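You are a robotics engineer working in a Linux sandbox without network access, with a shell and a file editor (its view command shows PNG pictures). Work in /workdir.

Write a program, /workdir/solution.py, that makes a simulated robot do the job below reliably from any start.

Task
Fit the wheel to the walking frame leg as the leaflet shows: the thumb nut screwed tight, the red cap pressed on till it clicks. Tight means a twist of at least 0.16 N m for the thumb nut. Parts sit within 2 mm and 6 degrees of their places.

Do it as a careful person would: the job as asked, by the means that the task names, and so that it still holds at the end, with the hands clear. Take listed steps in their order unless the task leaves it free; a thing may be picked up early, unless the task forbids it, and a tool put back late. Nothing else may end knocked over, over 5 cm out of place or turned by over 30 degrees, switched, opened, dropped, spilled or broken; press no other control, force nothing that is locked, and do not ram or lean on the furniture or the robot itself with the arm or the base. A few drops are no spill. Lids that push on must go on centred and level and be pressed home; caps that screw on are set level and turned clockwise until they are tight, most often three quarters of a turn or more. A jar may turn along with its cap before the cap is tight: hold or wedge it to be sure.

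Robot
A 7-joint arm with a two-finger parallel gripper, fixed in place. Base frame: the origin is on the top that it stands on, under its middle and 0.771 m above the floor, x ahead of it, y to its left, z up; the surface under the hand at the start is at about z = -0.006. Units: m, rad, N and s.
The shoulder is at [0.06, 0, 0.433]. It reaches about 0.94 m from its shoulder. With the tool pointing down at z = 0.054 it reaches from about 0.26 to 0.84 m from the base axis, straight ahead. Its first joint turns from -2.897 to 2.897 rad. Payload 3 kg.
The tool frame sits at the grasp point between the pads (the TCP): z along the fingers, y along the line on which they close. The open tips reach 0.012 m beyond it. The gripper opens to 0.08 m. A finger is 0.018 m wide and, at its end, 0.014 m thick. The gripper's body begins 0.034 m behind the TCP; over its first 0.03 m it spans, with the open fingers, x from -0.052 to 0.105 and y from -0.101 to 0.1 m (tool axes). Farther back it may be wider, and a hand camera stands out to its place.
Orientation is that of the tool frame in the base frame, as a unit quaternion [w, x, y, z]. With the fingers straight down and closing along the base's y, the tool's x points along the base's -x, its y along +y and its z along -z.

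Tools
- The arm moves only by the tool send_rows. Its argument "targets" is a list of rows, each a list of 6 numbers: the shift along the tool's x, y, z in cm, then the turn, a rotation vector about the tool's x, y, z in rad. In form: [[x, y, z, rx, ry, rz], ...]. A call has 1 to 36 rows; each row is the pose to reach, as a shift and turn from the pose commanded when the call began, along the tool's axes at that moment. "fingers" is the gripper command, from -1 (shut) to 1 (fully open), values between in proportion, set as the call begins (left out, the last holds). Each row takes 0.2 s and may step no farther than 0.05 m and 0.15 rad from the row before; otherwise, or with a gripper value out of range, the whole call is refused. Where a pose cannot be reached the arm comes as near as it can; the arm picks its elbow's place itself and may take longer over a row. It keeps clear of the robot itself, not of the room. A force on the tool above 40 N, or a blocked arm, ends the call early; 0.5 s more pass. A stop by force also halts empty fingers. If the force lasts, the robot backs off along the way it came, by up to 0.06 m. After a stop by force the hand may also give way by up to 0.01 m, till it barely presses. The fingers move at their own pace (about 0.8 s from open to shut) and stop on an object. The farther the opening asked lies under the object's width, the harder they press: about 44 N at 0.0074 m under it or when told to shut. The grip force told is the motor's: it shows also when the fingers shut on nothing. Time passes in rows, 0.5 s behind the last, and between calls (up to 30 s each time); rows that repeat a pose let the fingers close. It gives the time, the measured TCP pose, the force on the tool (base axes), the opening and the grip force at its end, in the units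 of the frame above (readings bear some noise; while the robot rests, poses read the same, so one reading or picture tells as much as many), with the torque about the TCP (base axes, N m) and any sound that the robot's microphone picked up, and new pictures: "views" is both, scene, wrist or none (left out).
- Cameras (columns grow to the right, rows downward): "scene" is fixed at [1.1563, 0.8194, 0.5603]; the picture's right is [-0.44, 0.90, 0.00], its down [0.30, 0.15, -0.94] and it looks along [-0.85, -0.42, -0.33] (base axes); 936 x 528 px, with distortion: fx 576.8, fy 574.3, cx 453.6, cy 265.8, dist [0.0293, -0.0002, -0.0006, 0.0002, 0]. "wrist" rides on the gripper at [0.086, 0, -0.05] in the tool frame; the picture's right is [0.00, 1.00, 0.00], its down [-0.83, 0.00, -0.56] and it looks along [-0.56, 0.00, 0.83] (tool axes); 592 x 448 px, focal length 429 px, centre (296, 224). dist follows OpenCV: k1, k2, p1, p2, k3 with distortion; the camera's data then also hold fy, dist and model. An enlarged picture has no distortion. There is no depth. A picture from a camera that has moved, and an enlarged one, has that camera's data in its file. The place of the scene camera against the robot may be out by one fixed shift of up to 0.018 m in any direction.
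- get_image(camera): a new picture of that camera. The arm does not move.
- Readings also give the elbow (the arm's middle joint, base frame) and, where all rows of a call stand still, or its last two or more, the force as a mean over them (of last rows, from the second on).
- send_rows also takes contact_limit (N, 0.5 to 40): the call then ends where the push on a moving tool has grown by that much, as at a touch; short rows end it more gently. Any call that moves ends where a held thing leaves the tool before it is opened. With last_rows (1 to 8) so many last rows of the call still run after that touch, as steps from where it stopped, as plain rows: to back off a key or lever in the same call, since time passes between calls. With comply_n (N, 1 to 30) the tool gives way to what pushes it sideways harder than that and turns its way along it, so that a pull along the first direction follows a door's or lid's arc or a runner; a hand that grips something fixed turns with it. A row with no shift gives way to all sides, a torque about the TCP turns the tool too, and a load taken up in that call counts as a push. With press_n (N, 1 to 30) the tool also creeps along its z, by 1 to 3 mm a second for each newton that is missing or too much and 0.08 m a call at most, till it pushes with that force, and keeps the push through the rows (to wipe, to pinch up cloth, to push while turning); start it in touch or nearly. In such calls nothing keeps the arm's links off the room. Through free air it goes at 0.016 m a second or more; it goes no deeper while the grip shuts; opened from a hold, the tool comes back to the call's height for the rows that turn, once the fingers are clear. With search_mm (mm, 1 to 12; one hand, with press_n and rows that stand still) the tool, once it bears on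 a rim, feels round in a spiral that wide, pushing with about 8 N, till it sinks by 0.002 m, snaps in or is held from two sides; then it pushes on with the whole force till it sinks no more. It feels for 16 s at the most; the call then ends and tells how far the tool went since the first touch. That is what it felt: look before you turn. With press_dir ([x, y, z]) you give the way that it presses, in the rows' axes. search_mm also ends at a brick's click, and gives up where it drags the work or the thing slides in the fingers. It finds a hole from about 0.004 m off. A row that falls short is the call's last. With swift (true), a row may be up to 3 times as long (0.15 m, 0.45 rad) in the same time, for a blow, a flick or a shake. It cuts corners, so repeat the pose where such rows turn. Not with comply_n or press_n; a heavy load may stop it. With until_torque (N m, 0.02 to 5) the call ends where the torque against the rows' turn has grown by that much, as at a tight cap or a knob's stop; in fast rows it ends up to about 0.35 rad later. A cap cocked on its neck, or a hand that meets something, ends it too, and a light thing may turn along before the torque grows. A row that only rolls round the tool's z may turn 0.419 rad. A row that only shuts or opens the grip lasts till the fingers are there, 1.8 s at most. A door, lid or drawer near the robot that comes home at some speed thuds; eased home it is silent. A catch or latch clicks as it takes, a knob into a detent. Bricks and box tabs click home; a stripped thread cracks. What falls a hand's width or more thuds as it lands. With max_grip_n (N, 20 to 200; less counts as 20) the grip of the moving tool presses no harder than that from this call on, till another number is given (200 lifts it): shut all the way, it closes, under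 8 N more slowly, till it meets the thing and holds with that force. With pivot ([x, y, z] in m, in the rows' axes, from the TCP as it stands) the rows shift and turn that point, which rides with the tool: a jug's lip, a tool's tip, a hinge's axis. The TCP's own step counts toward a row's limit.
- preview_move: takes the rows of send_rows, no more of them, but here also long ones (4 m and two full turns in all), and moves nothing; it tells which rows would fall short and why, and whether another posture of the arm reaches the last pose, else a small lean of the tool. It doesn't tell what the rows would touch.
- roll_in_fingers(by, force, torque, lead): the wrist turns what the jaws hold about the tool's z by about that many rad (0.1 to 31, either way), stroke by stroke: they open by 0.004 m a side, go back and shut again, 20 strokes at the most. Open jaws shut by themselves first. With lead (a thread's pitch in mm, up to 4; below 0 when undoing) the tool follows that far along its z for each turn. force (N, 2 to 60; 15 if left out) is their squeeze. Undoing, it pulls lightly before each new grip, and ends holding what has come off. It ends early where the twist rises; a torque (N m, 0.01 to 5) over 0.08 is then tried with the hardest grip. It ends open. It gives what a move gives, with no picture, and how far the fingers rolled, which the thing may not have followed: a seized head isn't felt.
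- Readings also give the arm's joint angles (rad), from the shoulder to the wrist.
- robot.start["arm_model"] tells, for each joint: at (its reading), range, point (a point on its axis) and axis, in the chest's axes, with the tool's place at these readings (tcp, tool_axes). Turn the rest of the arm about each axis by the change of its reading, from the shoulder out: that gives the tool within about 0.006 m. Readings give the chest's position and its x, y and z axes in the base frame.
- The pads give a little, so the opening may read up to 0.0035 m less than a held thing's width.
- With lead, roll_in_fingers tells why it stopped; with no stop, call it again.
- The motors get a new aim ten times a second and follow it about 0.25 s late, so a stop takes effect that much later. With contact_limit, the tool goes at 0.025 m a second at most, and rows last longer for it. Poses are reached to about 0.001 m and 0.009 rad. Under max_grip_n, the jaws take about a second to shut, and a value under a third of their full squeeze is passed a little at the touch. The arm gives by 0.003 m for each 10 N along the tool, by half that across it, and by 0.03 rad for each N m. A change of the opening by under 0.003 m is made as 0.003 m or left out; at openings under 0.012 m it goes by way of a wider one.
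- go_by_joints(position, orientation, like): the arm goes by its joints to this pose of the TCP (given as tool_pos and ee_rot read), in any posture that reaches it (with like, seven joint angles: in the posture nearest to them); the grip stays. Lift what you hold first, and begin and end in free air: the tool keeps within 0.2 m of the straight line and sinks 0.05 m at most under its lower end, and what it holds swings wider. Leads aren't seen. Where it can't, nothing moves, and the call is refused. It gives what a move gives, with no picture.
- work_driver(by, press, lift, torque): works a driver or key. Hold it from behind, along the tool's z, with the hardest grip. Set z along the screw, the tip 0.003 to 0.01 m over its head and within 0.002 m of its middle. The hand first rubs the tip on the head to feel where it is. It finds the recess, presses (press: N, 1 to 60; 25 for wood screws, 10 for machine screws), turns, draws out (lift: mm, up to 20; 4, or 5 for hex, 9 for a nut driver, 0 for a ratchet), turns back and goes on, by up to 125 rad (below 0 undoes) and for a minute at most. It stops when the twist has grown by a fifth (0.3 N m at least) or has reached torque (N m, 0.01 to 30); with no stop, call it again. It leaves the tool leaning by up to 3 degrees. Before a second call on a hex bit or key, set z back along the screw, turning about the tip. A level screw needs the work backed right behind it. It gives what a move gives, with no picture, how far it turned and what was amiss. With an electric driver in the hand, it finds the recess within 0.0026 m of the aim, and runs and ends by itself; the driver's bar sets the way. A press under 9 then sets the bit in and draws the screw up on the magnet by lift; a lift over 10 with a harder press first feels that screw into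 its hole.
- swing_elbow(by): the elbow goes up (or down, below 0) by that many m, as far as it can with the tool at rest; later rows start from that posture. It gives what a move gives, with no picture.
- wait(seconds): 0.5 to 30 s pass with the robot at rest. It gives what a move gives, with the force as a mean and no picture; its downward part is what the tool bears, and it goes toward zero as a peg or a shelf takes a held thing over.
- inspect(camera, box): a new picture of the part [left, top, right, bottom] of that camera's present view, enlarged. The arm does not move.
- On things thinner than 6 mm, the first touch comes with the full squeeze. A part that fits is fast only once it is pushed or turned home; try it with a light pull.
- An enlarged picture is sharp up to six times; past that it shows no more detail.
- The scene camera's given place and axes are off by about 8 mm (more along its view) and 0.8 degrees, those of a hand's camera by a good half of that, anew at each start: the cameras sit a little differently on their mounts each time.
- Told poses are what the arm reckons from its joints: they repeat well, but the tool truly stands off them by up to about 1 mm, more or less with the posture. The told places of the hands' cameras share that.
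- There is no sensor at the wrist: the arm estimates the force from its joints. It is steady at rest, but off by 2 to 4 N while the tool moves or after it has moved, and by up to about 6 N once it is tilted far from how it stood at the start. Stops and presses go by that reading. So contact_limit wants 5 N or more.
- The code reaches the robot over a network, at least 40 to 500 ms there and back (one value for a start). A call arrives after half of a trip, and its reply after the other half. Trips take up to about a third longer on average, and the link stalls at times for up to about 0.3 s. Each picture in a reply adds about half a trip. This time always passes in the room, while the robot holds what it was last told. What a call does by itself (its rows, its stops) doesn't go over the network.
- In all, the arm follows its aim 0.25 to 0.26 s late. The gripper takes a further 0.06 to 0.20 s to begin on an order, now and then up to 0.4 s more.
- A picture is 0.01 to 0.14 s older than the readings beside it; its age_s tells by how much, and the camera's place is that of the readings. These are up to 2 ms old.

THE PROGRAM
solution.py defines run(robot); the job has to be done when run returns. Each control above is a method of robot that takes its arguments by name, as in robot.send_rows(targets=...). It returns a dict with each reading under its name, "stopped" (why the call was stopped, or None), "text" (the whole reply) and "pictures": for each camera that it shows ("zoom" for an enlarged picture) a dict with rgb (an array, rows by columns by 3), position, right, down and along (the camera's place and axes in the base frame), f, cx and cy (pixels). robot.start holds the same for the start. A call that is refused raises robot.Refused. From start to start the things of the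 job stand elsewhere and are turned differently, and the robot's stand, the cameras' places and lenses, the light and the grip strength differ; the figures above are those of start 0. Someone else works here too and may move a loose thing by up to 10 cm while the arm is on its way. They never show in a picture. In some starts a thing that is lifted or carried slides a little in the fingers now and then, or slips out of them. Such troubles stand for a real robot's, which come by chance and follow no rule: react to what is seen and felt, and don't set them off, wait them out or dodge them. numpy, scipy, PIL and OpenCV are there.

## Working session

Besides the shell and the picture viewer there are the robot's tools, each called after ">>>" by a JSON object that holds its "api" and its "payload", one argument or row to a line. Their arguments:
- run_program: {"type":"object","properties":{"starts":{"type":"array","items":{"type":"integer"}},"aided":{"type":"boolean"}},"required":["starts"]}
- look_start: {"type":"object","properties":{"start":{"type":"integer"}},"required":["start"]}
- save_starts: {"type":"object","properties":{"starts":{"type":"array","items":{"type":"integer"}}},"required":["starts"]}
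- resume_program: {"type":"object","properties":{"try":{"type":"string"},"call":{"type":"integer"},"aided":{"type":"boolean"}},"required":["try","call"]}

Start 0 reads:
clock: 0.0
tool_pos: [0.2917, 0.3879, 0.3151]
ee_rot: [0.0, 0.0, 1.0, 0.0]
contact_force: [0.0, 0.0, 0.0]
moment: [0.0, 0.0, 0.0]
grip_width: 0.0801
gripper_force: 0.3
joint angles: [0.969, -0.108, 0.063, 2.527, 0.01, 0.721, 1.025]
elbow: [0.083, 0.043, 0.756]
chest position: [-0.0001, 0.0001, 0.4329]
chest axes: [[1.0, 0.0, 0.0], [0.0, 1.0, 0.0], [0.0, 0.0, 1.0]]
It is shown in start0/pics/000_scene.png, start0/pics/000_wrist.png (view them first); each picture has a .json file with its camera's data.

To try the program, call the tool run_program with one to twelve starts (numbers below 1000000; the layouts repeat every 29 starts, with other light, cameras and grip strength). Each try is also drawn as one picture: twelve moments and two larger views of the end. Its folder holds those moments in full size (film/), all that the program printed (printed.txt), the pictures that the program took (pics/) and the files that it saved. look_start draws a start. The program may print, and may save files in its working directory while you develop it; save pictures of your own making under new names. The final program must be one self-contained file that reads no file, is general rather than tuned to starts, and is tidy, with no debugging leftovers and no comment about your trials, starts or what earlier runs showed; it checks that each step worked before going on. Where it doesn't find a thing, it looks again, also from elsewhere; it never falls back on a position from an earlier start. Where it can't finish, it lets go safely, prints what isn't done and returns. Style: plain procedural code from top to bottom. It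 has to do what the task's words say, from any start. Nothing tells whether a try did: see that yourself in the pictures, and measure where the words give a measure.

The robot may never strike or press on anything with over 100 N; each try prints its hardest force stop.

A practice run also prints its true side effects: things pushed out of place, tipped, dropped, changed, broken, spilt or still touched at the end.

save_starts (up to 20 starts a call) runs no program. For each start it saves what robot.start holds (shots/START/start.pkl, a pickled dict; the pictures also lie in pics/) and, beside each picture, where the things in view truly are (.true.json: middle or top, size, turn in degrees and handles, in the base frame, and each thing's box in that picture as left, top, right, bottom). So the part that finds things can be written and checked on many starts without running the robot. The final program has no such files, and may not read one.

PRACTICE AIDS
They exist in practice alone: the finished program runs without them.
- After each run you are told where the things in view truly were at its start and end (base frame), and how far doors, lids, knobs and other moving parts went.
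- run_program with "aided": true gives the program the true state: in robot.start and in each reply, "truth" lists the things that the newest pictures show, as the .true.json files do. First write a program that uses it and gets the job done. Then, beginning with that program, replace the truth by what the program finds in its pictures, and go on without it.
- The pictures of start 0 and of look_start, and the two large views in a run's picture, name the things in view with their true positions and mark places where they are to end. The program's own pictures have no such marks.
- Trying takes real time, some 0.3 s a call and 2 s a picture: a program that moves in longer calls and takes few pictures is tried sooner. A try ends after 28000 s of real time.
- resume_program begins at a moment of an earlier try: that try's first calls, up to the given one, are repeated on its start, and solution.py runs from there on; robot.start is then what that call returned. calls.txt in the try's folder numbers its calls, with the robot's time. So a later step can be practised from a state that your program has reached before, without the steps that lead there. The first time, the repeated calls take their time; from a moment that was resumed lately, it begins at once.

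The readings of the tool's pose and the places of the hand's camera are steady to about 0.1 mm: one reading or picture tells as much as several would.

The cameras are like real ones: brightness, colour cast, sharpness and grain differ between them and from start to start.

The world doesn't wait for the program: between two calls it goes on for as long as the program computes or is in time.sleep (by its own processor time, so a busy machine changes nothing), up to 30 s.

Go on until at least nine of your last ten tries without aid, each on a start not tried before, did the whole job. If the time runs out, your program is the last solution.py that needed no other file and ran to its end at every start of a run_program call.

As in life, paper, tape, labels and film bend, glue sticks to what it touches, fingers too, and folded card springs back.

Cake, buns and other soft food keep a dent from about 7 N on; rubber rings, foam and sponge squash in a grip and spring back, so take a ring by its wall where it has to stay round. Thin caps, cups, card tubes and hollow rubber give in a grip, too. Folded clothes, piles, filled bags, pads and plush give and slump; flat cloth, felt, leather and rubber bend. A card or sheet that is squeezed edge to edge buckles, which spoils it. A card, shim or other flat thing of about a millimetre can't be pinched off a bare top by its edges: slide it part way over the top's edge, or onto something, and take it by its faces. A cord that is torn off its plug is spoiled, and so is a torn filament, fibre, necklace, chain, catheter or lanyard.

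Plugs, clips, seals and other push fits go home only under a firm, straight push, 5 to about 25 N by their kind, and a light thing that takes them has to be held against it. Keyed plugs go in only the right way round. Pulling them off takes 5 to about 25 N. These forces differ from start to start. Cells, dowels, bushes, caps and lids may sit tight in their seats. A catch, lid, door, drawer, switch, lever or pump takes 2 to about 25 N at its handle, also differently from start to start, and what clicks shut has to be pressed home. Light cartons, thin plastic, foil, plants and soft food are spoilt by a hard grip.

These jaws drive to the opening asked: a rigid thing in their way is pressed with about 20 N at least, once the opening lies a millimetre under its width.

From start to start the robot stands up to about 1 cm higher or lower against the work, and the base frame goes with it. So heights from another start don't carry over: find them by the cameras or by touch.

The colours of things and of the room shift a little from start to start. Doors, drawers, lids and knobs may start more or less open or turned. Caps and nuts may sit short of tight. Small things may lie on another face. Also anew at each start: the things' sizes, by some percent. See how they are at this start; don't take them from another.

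```bash
cd /workdir && ls -laR . | head -50 && cat start0/pics/*.json
```

```text
.:
total 16
drwxr-xr-x  4 agent agent 4096 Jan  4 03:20 .
drwxr-xr-x 22 root  root  4096 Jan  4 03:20 ..
drwxr-xr-x  2 agent agent 4096 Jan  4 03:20 pics
drwxr-xr-x  3 agent agent 4096 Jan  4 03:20 start0

./pics:
total 8
drwxr-xr-x 2 agent agent 4096 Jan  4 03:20 .
drwxr-xr-x 4 agent agent 4096 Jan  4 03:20 ..

./start0:
total 12
drwxr-xr-x 3 agent agent 4096 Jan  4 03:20 .
drwxr-xr-x 4 agent agent 4096 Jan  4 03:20 ..
drwxr-xr-x 2 agent agent 4096 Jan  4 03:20 pics

./start0/pics:
total 1244
drwxr-xr-x 2 agent agent   4096 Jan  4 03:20 .
drwxr-xr-x 3 agent agent   4096 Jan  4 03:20 ..
-rw-r--r-- 1 agent agent    276 Jan  1  1970 000_scene.json
-rw-r--r-- 1 agent agent 853834 Jan  1  1970 000_scene.png
-rw-r--r-- 1 agent agent    189 Jan  1  1970 000_wrist.json
-rw-r--r-- 1 agent agent 401092 Jan  1  1970 000_wrist.png
{"position": [1.1563, 0.8194, 0.5603], "right": [-0.4419, 0.8971, 0.0], "down": [0.2954, 0.1455, -0.9442], "along": [-0.847, -0.4172, -0.3293], "f": 576.8, "cx": 453.6, "cy": 265.8, "fy": 574.3, "dist": [0.0293, -0.0002, -0.0006, 0.0002, 0], "model": "radial", "age_s": 0.123}{"position": [0.2046, 0.3875, 0.3651], "right": [-0.0005, 1.0, 0.0008], "down": [0.8264, 0.0, 0.563], "along": [0.563, 0.001, -0.8264], "f": 429.2, "cx": 296.0, "cy": 224.0, "age_s": 0.025}
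```

View /workdir/start0/pics/000_scene.png

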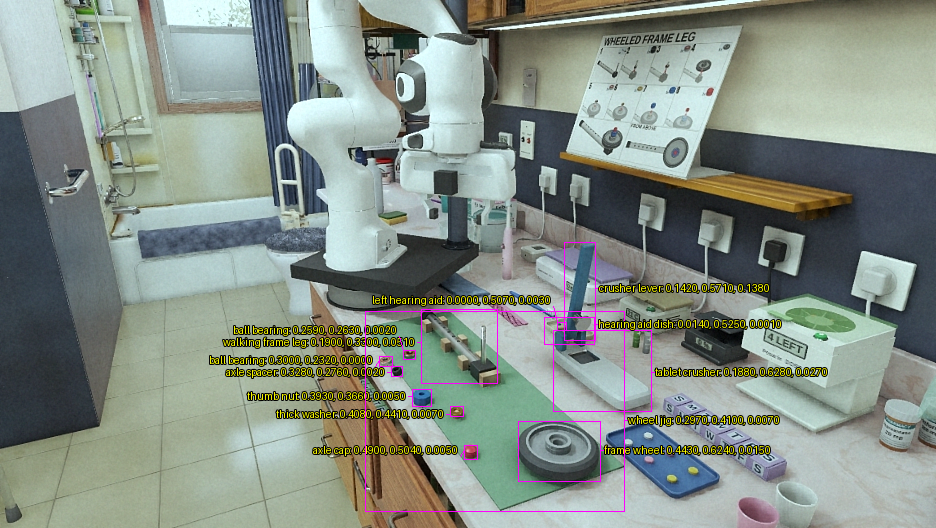

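View /workdir/start0/pics/000_wrist.png

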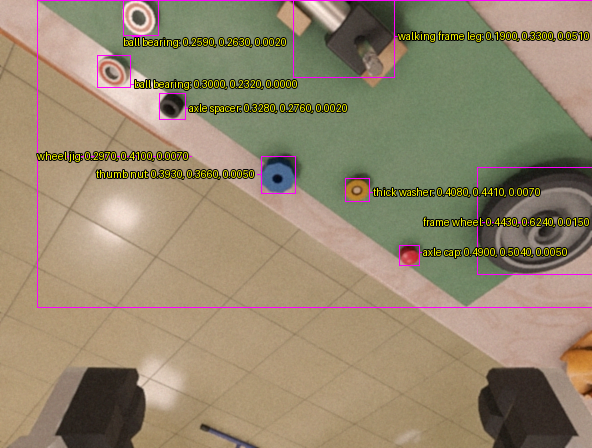

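>>> {"api": "save_starts", "payload": {
  "starts": [0,1,2,3,4,5,6,7,8,9,10,11,12,13,14,15,16,17,18,19]
}}

```text
shots/0: start.pkl, pics/000_scene.true.json, pics/000_wrist.true.json
shots/1: start.pkl, pics/000_scene.true.json, pics/000_wrist.true.json
shots/2: start.pkl, pics/000_scene.true.json, pics/000_wrist.true.json
shots/3: start.pkl, pics/000_scene.true.json, pics/000_wrist.true.json
shots/4: start.pkl, pics/000_scene.true.json, pics/000_wrist.true.json
shots/5: start.pkl, pics/000_scene.true.json, pics/000_wrist.true.json
shots/6: start.pkl, pics/000_scene.true.json, pics/000_wrist.true.json
shots/7: start.pkl, pics/000_scene.true.json, pics/000_wrist.true.json
shots/8: start.pkl, pics/000_scene.true.json, pics/000_wrist.true.json
shots/9: start.pkl, pics/000_scene.true.json, pics/000_wrist.true.json
shots/10: start.pkl, pics/000_scene.true.json, pics/000_wrist.true.json
shots/11: start.pkl, pics/000_scene.true.json, pics/000_wrist.true.json
shots/12: start.pkl, pics/000_scene.true.json, pics/000_wrist.true.json
shots/13: start.pkl, pics/000_scene.true.json, pics/000_wrist.true.json
shots/14: start.pkl, pics/000_scene.true.json, pics/000_wrist.true.json
shots/15: start.pkl, pics/000_scene.true.json, pics/000_wrist.true.json
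shots/16: start.pkl, pics/000_scene.true.json, pics/000_wrist.true.json
shots/17: start.pkl, pics/000_scene.true.json, pics/000_wrist.true.json
shots/18: start.pkl, pics/000_scene.true.json, pics/000_wrist.true.json
shots/19: start.pkl, pics/000_scene.true.json, pics/000_wrist.true.json
```

```bash
cd /workdir && cat > solution.py <<'EOF'
import numpy as np
from PIL import Image
def run(robot):
    print({k:(v if k!='pictures' else None) for k,v in robot.start.items()})
    for i,b in enumerate([[560,15,750,185],[590,40,660,100],[650,40,720,100],[575,80,650,125],[640,80,715,130],[570,115,700,175],[410,300,510,390],[360,330,500,470],[505,410,615,490]]):
        r=robot.inspect(camera='scene',box=b)
        Image.fromarray(r['pictures']['zoom']['rgb']).save(f'z{i}.png')
        print(r['text'])
EOF
nproc; free -g; python3 -V; python3 -c "import cv2,scipy,numpy;print(cv2.__version__,scipy.__version__,numpy.__version__)"; pip list 2>/dev/null
```

```text
2
               total        used        free      shared  buff/cache   available
Mem:               3           0           3           0           0           3
Swap:              0           0           0
Python 3.13.15
4.12.0 1.16.1 2.3.5
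```

>>> {"api": "run_program", "payload": {
  "starts": [0],
  "aided": true
}}

```text
start 0: the program ran to its end; ended at 5 s after 9 calls; force stops 0; side effects: none; picture: runs/002_start0/film.png
truly, at the start (base frame, m): walking frame leg middle [0.19, 0.33, 0.051], turned 51.0 degrees; axle spacer middle [0.328, 0.276, 0.002], turned 38.0 degrees; ball bearing middle [0.259, 0.263, 0.002], turned -92.0 degrees; frame wheel middle [0.443, 0.624, 0.015], turned -35.0 degrees; ball bearing middle [0.3, 0.232, 0.0], turned 43.0 degrees; thick washer middle [0.408, 0.441, 0.007], turned 51.0 degrees; thumb nut middle [0.393, 0.366, 0.005], turned 123.0 degrees; axle cap middle [0.49, 0.504, 0.005], turned -29.0 degrees; crusher lever middle [0.142, 0.571, 0.138], turned to 80.0 degrees (shut 0.0, open 80.0); wheel jig middle [0.297, 0.41, 0.007], turned 51.0 degrees; tablet crusher middle [0.188, 0.628, 0.027], turned 141.0 degrees; left hearing aid middle [0.0, 0.507, 0.003], turned 51.0 degrees; hearing aid dish middle [0.014, 0.525, 0.001], turned 51.0 degrees
truly, at the end (base frame, m): walking frame leg middle [0.19, 0.33, 0.051], turned 51.0 degrees; axle spacer middle [0.328, 0.276, 0.002], turned 38.0 degrees; ball bearing middle [0.259, 0.263, 0.002], turned -92.0 degrees; frame wheel middle [0.443, 0.624, 0.015], turned -35.0 degrees; ball bearing middle [0.3, 0.232, 0.0], turned 43.0 degrees; thick washer middle [0.408, 0.441, 0.007], turned 51.0 degrees; thumb nut middle [0.393, 0.366, 0.005], turned 123.0 degrees; axle cap middle [0.49, 0.504, 0.005], turned -29.0 degrees; crusher lever middle [0.142, 0.571, 0.138], turned to 80.0 degrees (shut 0.0, open 80.0); wheel jig middle [0.297, 0.41, 0.007], turned 51.0 degrees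; tablet crusher middle [0.188, 0.628, 0.027], turned 141.0 degrees; left hearing aid middle [0.0, 0.507, 0.003], turned 51.0 degrees; hearing aid dish middle [0.014, 0.525, 0.001], turned 51.0 degrees
truly, parts that move: crusher lever turns from 0 (shut) to 80 (open) degrees: 80 at the start, 80 to 80 on the way, 80 at the end
008], 'yaw': 43.0, 'tilt': 10, 'foot_top_z': [-0.006, 0.006]}, {'name': 'thick washer', 'centre': [0.408, 0.441, 0.007], 'size': [0.023, 0.023, 0.004], 'yaw': 51.0, 'tilt': 0, 'foot_top_z': [0.005, 0.009]}, {'name': 'thumb nut', 'centre': [0.393, 0.366, 0.005], 'size': [0.032, 0.032, 0.015], 'yaw': 123.0, 'tilt': 0, 'foot_top_z': [-0.002, 0.013]}, {'name': 'axle cap', 'centre': [0.49, 0.504, 0.005], 'size': [0.019, 0.019, 0.014], 'yaw': -29.0, 'tilt': 0, 'foot_top_z': [-0.002, 0.012]}, {'name': 'crusher lever', 'centre': [0.142, 0.571, 0.138], 'handles': [[0.15, 0.581, 0.233]], 'moves': 'turns', 'axis': [0.77, -0.63, 0.0], 'pivot': [0.13, 0.556, 0.049], 'now': 80.0, 'shut_open': [0.0, 80.0]}, {'name': 'wheel jig', 'centre': [0.297, 0.41, 0.007], 'size': [0.624, 0.208, 0.026], 'yaw': 51.0, 'tilt': 0, 'foot_top_z': [-0.006, 0.021]}, {'name': 'tablet crusher', 'centre': [0.188, 0.628, 0.027], 'size': [0.075, 0.21, 0.066], 'yaw': 141.0, 'tilt': 0, 'foot_top_z': [-0.006, 0.06]}, {'name': 'left hearing aid', 'centre': [0.0, 0.507, 0.003], 'size': [0.03, 0.047, 0.014], 'yaw': 51.0, 'tilt': 0, 'foot_top_z': [-0.004, 0.01]}, {'name': 'hearing aid dish', 'centre': [0.014, 0.525, 0.001], 'size': [0.1, 0.07, 0.014], 'yaw': 51.0, 'tilt': 0, 'foot_top_z': [-0.006, 0.008]}], 'pictures': None, 'arm_model': {'at': [0.96883, -0.10734, 0.0637, 2.52776, 0.01065, 0.72047, 1.02468], 'range': [[-2.86234, 2.86234], [-1.72788, 1.72788], [-2.86234, 2.86234], [0.10472,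 3.03687], [-2.86234, 2.86234], [-0.57596, 3.12414], [-3.64774, 2.07694]], 'point': [[0.06, 0.0, 0.0], [0.06, 0.0, 0.0], [0.0408, -0.0279, 0.3142], [0.0828, 0.0425, 0.323], [0.246, 0.3125, 0.0891], [0.246, 0.3125, 0.0891], [0.2918, 0.3878, -0.0179]], 'axis': [[0.0, 0.0, 1.0], [-0.8243, 0.5662, 0.0], [-0.0607, -0.0884, 0.9942], [-0.8584, 0.5129, -0.0068], [0.343, 0.5641, -0.7511], [-0.8543, 0.5197, 0.0002], [0.0002, 0.0006, -1.0]], 'slides': [False, False, False, False, False, False, False], 'tcp': [0.2918, 0.3878, -0.1179], 'tool_axes': [[-1.0, 0.0004, -0.0002], [0.0004, 1.0, 0.0006], [0.0002, 0.0006, -1.0]]}}
3.10 times; it has an f, cx and cy of its own
8.78 times; it has an f, cx and cy of its own
8.79 times; it has an f, cx and cy of its own
11.64 times; it has an f, cx and cy of its own
10.49 times; it has an f, cx and cy of its own
7.27 times; it has an f, cx and cy of its own
5.83 times; it has an f, cx and cy of its own
3.76 times; it has an f, cx and cy of its own
6.57 times; it has an f, cx and cy of its own
```

```bash
cd /workdir && ls . runs runs/* runs/*/* && head -c 3000 runs/002_start0/printed.txt
```

```text
runs/002_start0/calls.txt
runs/002_start0/film.png
runs/002_start0/printed.txt
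runs/002_start0/solution.py
runs/002_start0/z0.png
runs/002_start0/z1.png
runs/002_start0/z2.png
runs/002_start0/z3.png
runs/002_start0/z4.png
runs/002_start0/z5.png
runs/002_start0/z6.png
runs/002_start0/z7.png
runs/002_start0/z8.png

.:
pics
runs
shots
solution.py
start0

runs:
002_start0

runs/002_start0:
calls.txt
film
film.png
pics
printed.txt
solution.py
z0.png
z1.png
z2.png
z3.png
z4.png
z5.png
z6.png
z7.png
z8.png

runs/002_start0/film:
00_0s.png
01_0s.png
02_0s.png
03_0s.png
04_0s.png
05_0s.png
06_5s.png
07_5s.png
08_5s.png
09_5s.png
10_5s.png
11_5s.png

runs/002_start0/pics:
000_scene.json
000_scene.png
000_wrist.json
000_wrist.png
001_zoom.json
001_zoom.png
002_zoom.json
002_zoom.png
003_zoom.json
003_zoom.png
004_zoom.json
004_zoom.png
005_zoom.json
005_zoom.png
006_zoom.json
006_zoom.png
007_zoom.json
007_zoom.png
008_zoom.json
008_zoom.png
009_zoom.json
009_zoom.png
{'stopped': None, 'text': 'clock: 0.0\ntool_pos: [0.2917, 0.3879, 0.3151]\nee_rot: [0.0, 0.0, 1.0, 0.0]\ncontact_force: [0.0, 0.0, 0.0]\nmoment: [0.0, 0.0, 0.0]\ngrip_width: 0.0801\ngripper_force: 0.3\njoint angles: [0.969, -0.108, 0.063, 2.527, 0.01, 0.721, 1.025]\nelbow: [0.083, 0.043, 0.756]\nchest position: [-0.0001, 0.0001, 0.4329]\nchest axes: [[1.0, 0.0, 0.0], [0.0, 1.0, 0.0], [0.0, 0.0, 1.0]]', 'clock': 0.0, 'tool_pos': [0.2917, 0.3879, 0.3151], 'ee_rot': [0.0, 0.0, 1.0, 0.0], 'contact_force': [0.0, 0.0, 0.0], 'moment': [0.0, 0.0, 0.0], 'grip_width': 0.0801, 'gripper_force': 0.3, 'joint angles': [0.969, -0.108, 0.063, 2.527, 0.01, 0.721, 1.025], 'elbow': [0.083, 0.043, 0.756], 'chest position': [-0.0001, 0.0001, 0.4329], 'chest axes': [[1.0, 0.0, 0.0], [0.0, 1.0, 0.0], [0.0, 0.0, 1.0]], 'truth': [{'name': 'walking frame leg', 'centre': [0.19, 0.33, 0.051], 'size': [0.297, 0.038, 0.107],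 'yaw': 51.0, 'tilt': 0, 'foot_top_z': [-0.002, 0.105]}, {'name': 'axle spacer', 'centre': [0.328, 0.276, 0.002], 'size': [0.019, 0.019, 0.011], 'yaw': 38.0, 'tilt': 19, 'foot_top_z': [-0.007, 0.011]}, {'name': 'ball bearing', 'centre': [0.259, 0.263, 0.002], 'size': [0.025, 0.025, 0.008], 'yaw': -92.0, 'tilt': 0, 'foot_top_z': [-0.002, 0.005]}, {'name': 'frame wheel', 'centre': [0.443, 0.624, 0.015], 'size': [0.118, 0.118, 0.034], 'yaw': -35.0, 'tilt': 0, 'foot_top_z': [-0.002, 0.032]}, {'name': 'ball bearing', 'centre': [0.3, 0.232, 0.0], 'size': [0.025, 0.025, 0.008], 'yaw': 43.0, 'tilt': 10, 'foot_top_z': [-0.006, 0.006]}, {'name': 'thick washer', 'centre': [0.408, 0.441, 0.007], 'size': [0.023, 0.023, 0.004], 'yaw': 51.0, 'tilt': 0, 'foot_top_z': [0.005, 0.009]}, {'name': 'thumb nut', 'centre': [0.393, 0.366, 0.005], 'size': [0.032, 0.032, 0.015], 'yaw': 123.0, 'tilt': 0, 'foot_top_z': [-0.002, 0.013]}, {'name': 'axle cap', 'centre': [0.49, 0.504, 0.005], 'size': [0.019, 0.019, 0.014], 'yaw': -29.0, 'tilt': 0, 'foot_top_z': [-0.002, 0.012]}, {'name': 'crusher lever', 'centre': [0.142, 0.571, 0.138], 'handles': [[0.15, 0.581, 0.233]], 'moves': 'turns', 'axis': [0.77, -0.63, 0.0], 'pivot': [0.13, 0.556, 0.049], 'now': 80.0, 'shut_open': [0.0, 80.0]}, {'name': 'wheel jig', 'centre': [0.297, 0.41, 0.007], 'size': [0.624, 0.208, 0.026], 'yaw': 51.0, 'tilt': 0, 'foot_top_z': [-0.006, 0.021]}, {'name': 'tablet crusher', 'centre': [0.188, 0.628, 0.027], 'size': [0.075, 0.21, 0.066], 'yaw': 141.0, 'tilt': 0, 'foot_top_z': [-0.006, 0.06]}, {'name': 'left hearing aid', 'centre': [0.0, 0.507, 0.003], 'size': [0.03, 0.047, 0.014], 'yaw': 51.0, 'tilt': 0, 'foot_top_z': [-0.004, 0.01]}, {'name': 'hearing aid dish', 'centre': [0.014, 0.525, 0.001], 'size': [0.1, 0.07, 0.014], 'yaw':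 51.0, 'tilt': 0, 'foot_top_z': [-0.006, 0.008]}], 'pictures': None, 'arm_model': {'at': [0.96883, -0.10734, 0.0637, 2.52776, 0.01065, 0.72047, 1.02468], 'range': [[-2.86234, 2.86234], [-1.72788, 1.72788], [-2.86234, 2.86234], [0.10472, 3.03687], [-2.86234, 2.86234], [-0.57596, 3.12414], [-
```

View /workdir/runs/002_start0/z0.png

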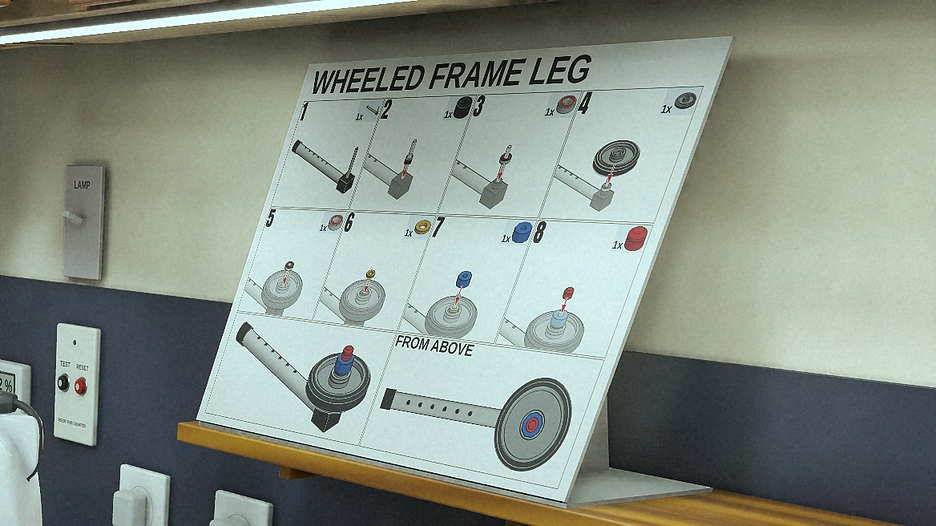

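View /workdir/runs/002_start0/z6.png

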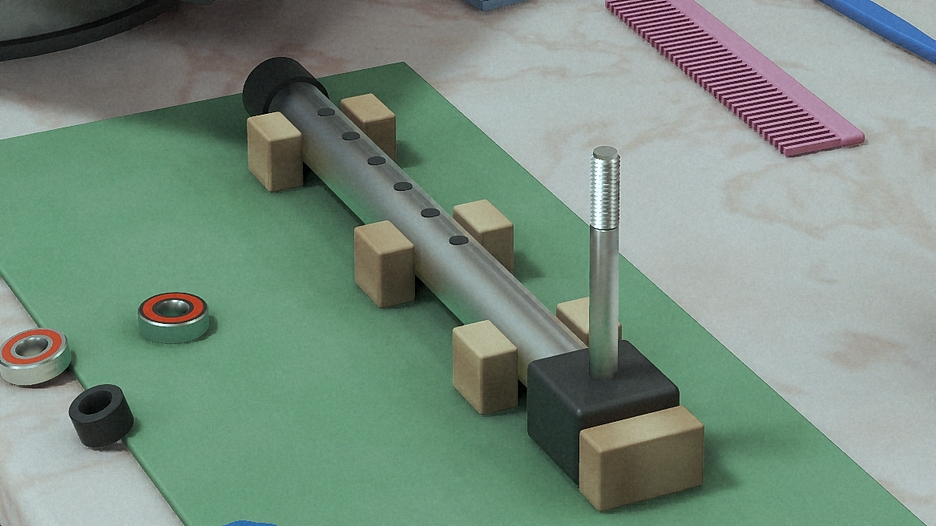

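View /workdir/runs/002_start0/z7.png

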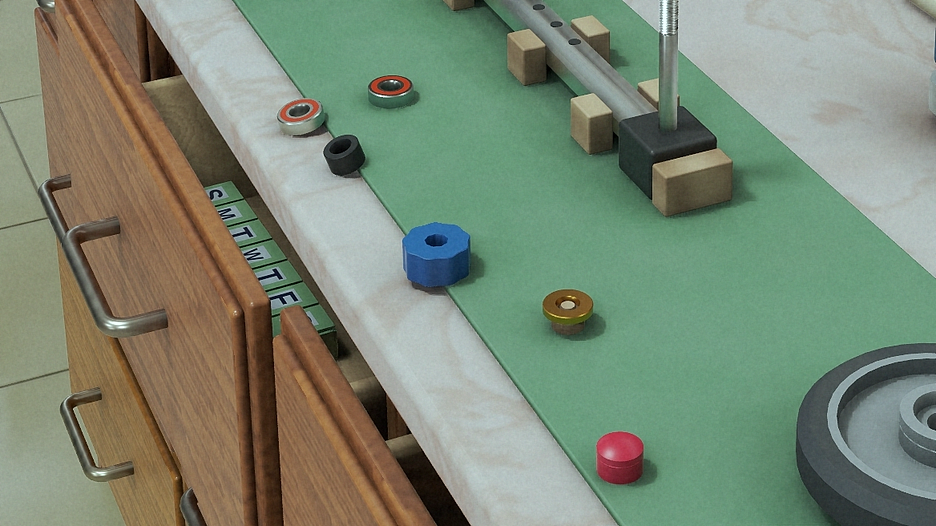

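```bash
cd /workdir/runs/002_start0 && python3 -c "
from PIL import Image
ims=[Image.open(f'z{i}.png') for i in (1,2,3,4)]
print([i.size for i in ims])
W=Image.new('RGB',(1872,1056))
for k,i in enumerate(ims): W.paste(i,((k%2)*936,(k//2)*528))
W.save('/tmp/leaf.png')
"; cat calls.txt; cat pics/001_zoom.json
```

```text
[(936, 526), (936, 526), (936, 526), (936, 526)]
1 0.1 s inspect
2 0.7 s inspect
3 1.2 s inspect
4 1.8 s inspect
5 2.4 s inspect
6 3.0 s inspect
7 3.5 s inspect
8 4.1 s inspect
9 4.6 s inspect
{"position": [1.1563, 0.8194, 0.5603], "right": [-0.4419, 0.8971, 0.0], "down": [0.2954, 0.1455, -0.9442], "along": [-0.847, -0.4172, -0.3293], "f": 1787.3, "cx": -151.0, "cy": 774.7, "age_s": 0.064}
```

View /tmp/leaf.png

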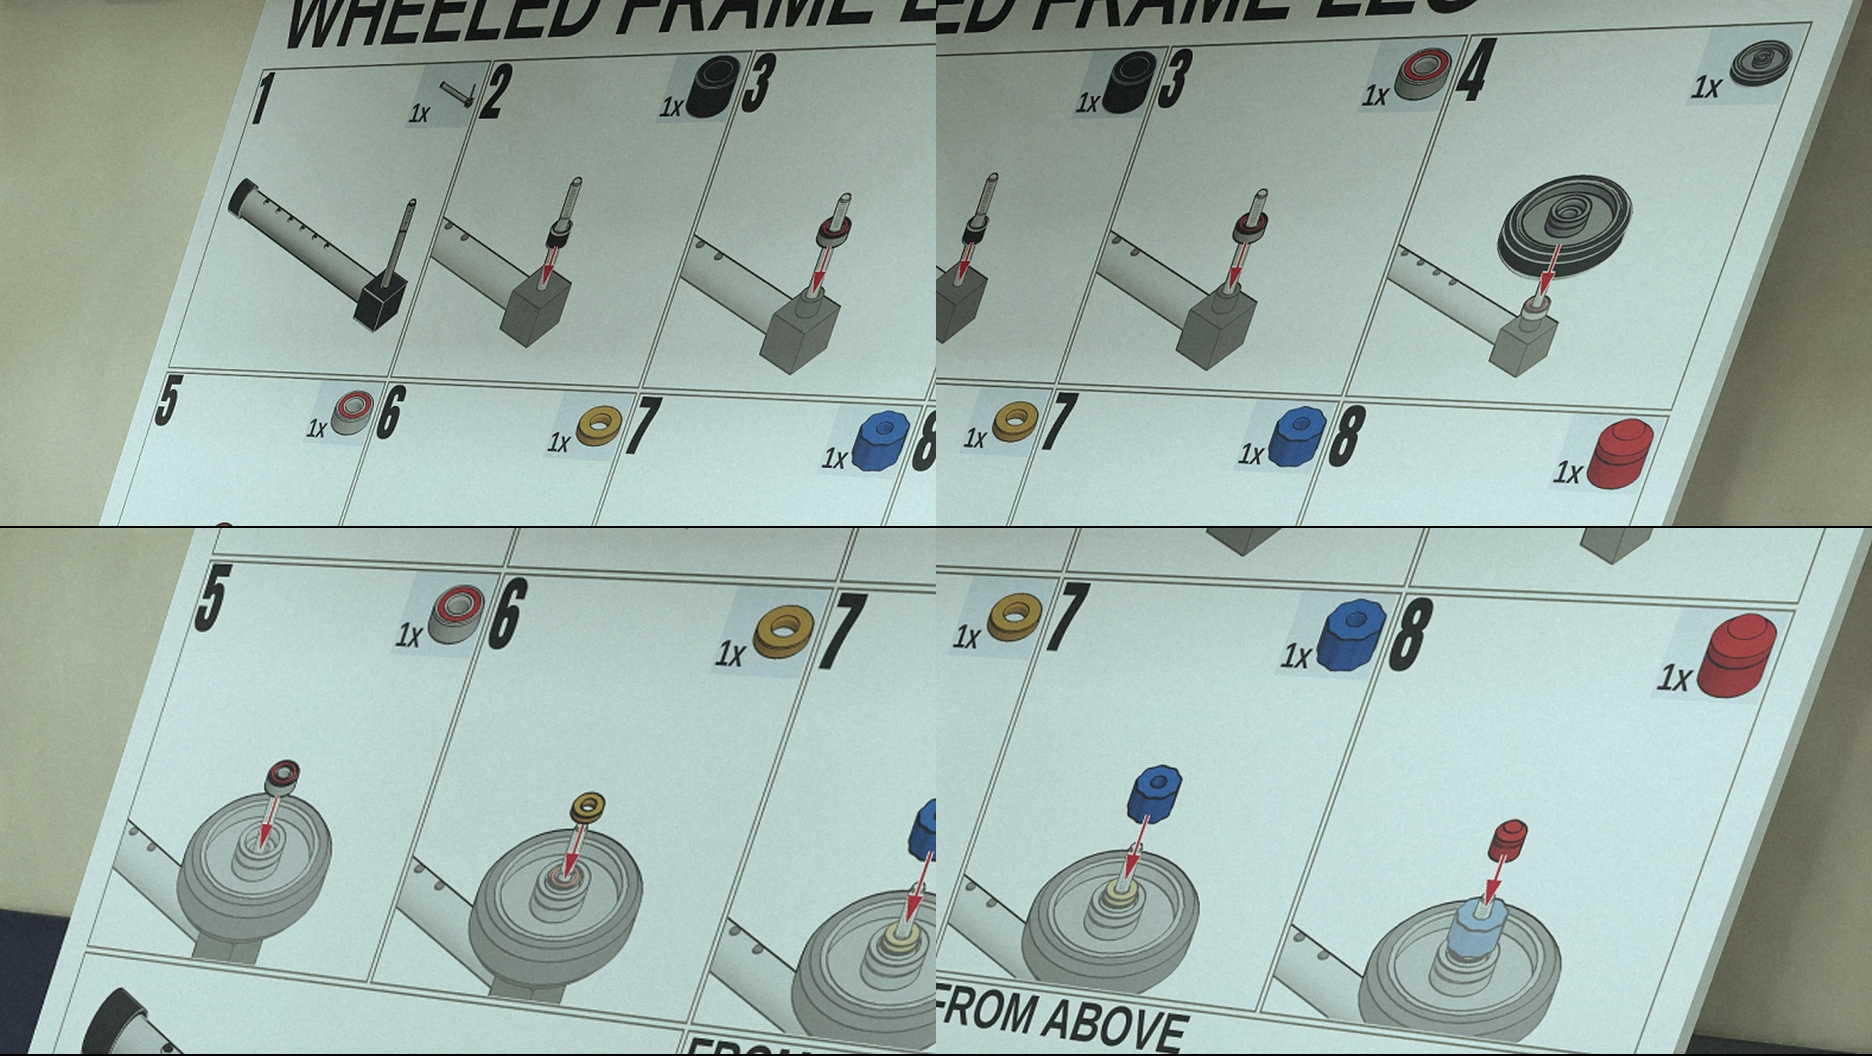

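View /workdir/runs/002_start0/z8.png

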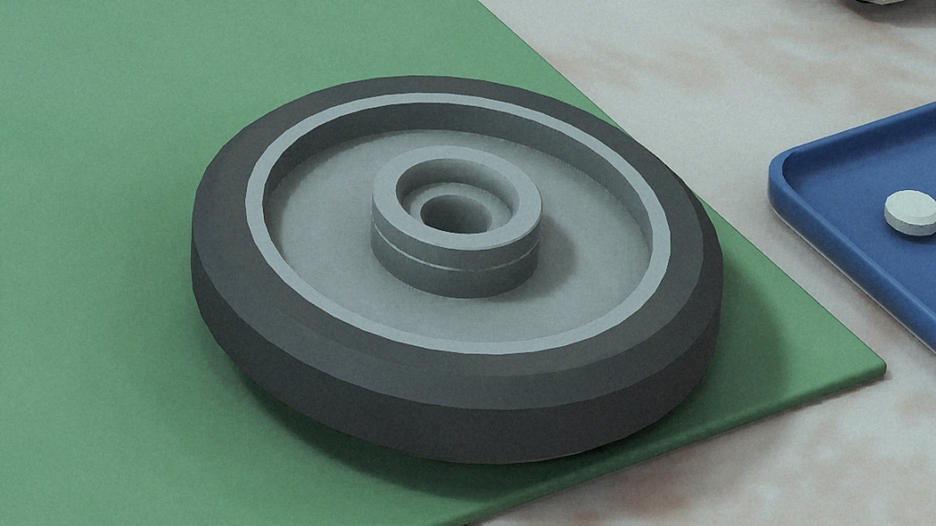

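```bash
cd /workdir && python3 -c "
from PIL import Image
for part,rng in enumerate([range(0,6),range(6,12),range(12,20)]):
    n=len(rng)
    W=Image.new('RGB',(936*2,528*((n+1)//2)))
    for k,s in enumerate(rng): W.paste(Image.open(f'shots/{s}/pics/000_scene.png'),((k%2)*936,(k//2)*528))
    W.save(f'/tmp/sc{part}.png')
W=Image.new('RGB',(592*5,448*4))
for s in range(20): W.paste(Image.open(f'shots/{s}/pics/000_wrist.png'),((s%5)*592,(s//5)*448))
W.resize((2000,1211)).save('/tmp/wr.png')
"; cat shots/1/pics/000_scene.true.json; ls shots/1/pics
```

```text
{"time_s": 0.0, "things": [{"name": "walking frame leg", "centre": [0.394, 0.029, 0.05], "size": [0.304, 0.039, 0.109], "yaw": -4.0, "tilt": 0, "foot_top_z": [-0.004, 0.105], "box": [424, 326, 482, 395]}, {"name": "axle spacer", "centre": [0.496, -0.094, 0.001], "size": [0.019, 0.019, 0.012], "yaw": -55.0, "tilt": 0, "foot_top_z": [-0.004, 0.007], "box": [395, 384, 407, 395]}, {"name": "ball bearing", "centre": [0.341, -0.082, -0.001], "size": [0.025, 0.025, 0.008], "yaw": 161.0, "tilt": 0, "foot_top_z": [-0.004, 0.003], "box": [380, 355, 393, 363]}, {"name": "frame wheel", "centre": [0.782, -0.003, 0.013], "size": [0.121, 0.121, 0.035], "yaw": 8.0, "tilt": 0, "foot_top_z": [-0.004, 0.03], "box": [478, 427, 569, 486]}, {"name": "ball bearing", "centre": [0.287, -0.06, -0.001], "size": [0.025, 0.025, 0.008], "yaw": -4.0, "tilt": 0, "foot_top_z": [-0.004, 0.003], "box": [385, 345, 397, 353]}, {"name": "thick washer", "centre": [0.615, -0.09, 0.005], "size": [0.023, 0.023, 0.004], "yaw": -4.0, "tilt": 0, "foot_top_z": [0.003, 0.007], "box": [417, 412, 431, 421]}, {"name": "thumb nut", "centre": [0.614, -0.001, 0.003], "size": [0.033, 0.033, 0.015], "yaw": 162.0, "tilt": 0, "foot_top_z": [-0.004, 0.011], "box": [467, 400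, 487, 418]}, {"name": "axle cap", "centre": [0.674, -0.122, 0.003], "size": [0.019, 0.019, 0.015], "yaw": 122.0, "tilt": 0, "foot_top_z": [-0.004, 0.01], "box": [408, 432, 422, 446]}, {"name": "crusher lever", "centre": [0.567, 0.204, 0.136], "handles": [[0.58, 0.203, 0.231]], "moves": "turns", "axis": [-0.08, -1.0, 0.0], "pivot": [0.549, 0.206, 0.047], "now": 80.0, "shut_open": [0.0, 80.0], "box": [563, 249, 591, 360]}, {"name": "right hearing aid", "centre": [0.48, 0.281, 0.001], "size": [0.03, 0.047, 0.014], "yaw": -4.0, "tilt": 0, "foot_top_z": [-0.006, 0.008], "box": [587, 356, 594, 362]}, {"name": "hearing aid dish", "centre": [0.457, 0.283, -0.001], "size": [0.1, 0.07, 0.014], "yaw": -4.0, "tilt": 0, "foot_top_z": [-0.008, 0.006], "box": [554, 346, 605, 369]}, {"name": "rechargeable battery", "centre": [0.573, 0.364, 0.017], "size": [0.014, 0.013, 0.05], "yaw": 86.0, "tilt": 0, "foot_top_z": [-0.008, 0.042], "box": [646, 350, 656, 378]}, {"name": "tablet crusher", "centre": [0.641, 0.199, 0.025], "size": [0.075, 0.21, 0.066], "yaw": 86.0, "tilt": 0, "foot_top_z": [-0.008, 0.058], "box": [550, 347, 645, 432]}, {"name": "hearing aid dryer start button", "centre": [0.542, 0.434, 0.05], "handles": [[0.542, 0.434, 0.053]], "moves": "slides", "axis": [0.0, 0.0, -1.0], "now": -0.0, "shut_open": [0.0, 0.003], "box": [667, 335, 676, 339]}, {"name": "rechargeable battery", "centre": [0.603, 0.362, 0.017], "size": [0.014, 0.013, 0.05], "yaw": 86.0, "tilt": 0, "foot_top_z": [-0.008, 0.042], "box": [656, 356, 666, 384]}, {"name": "hearing aid dryer lid", "centre": [0.513, 0.496, 0.053], "handles": [[0.494, 0.445, 0.057]], "moves": "turns", "axis": [-1.0, 0.08, 0.0], "pivot": [0.517, 0.539, 0.048], "now": -0.0, "shut_open": [0.0, 105.0], "box": [654, 316, 725, 340]}]}000_scene.json
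000_scene.png
000_scene.true.json
000_wrist.json
000_wrist.png
000_wrist.true.json
```

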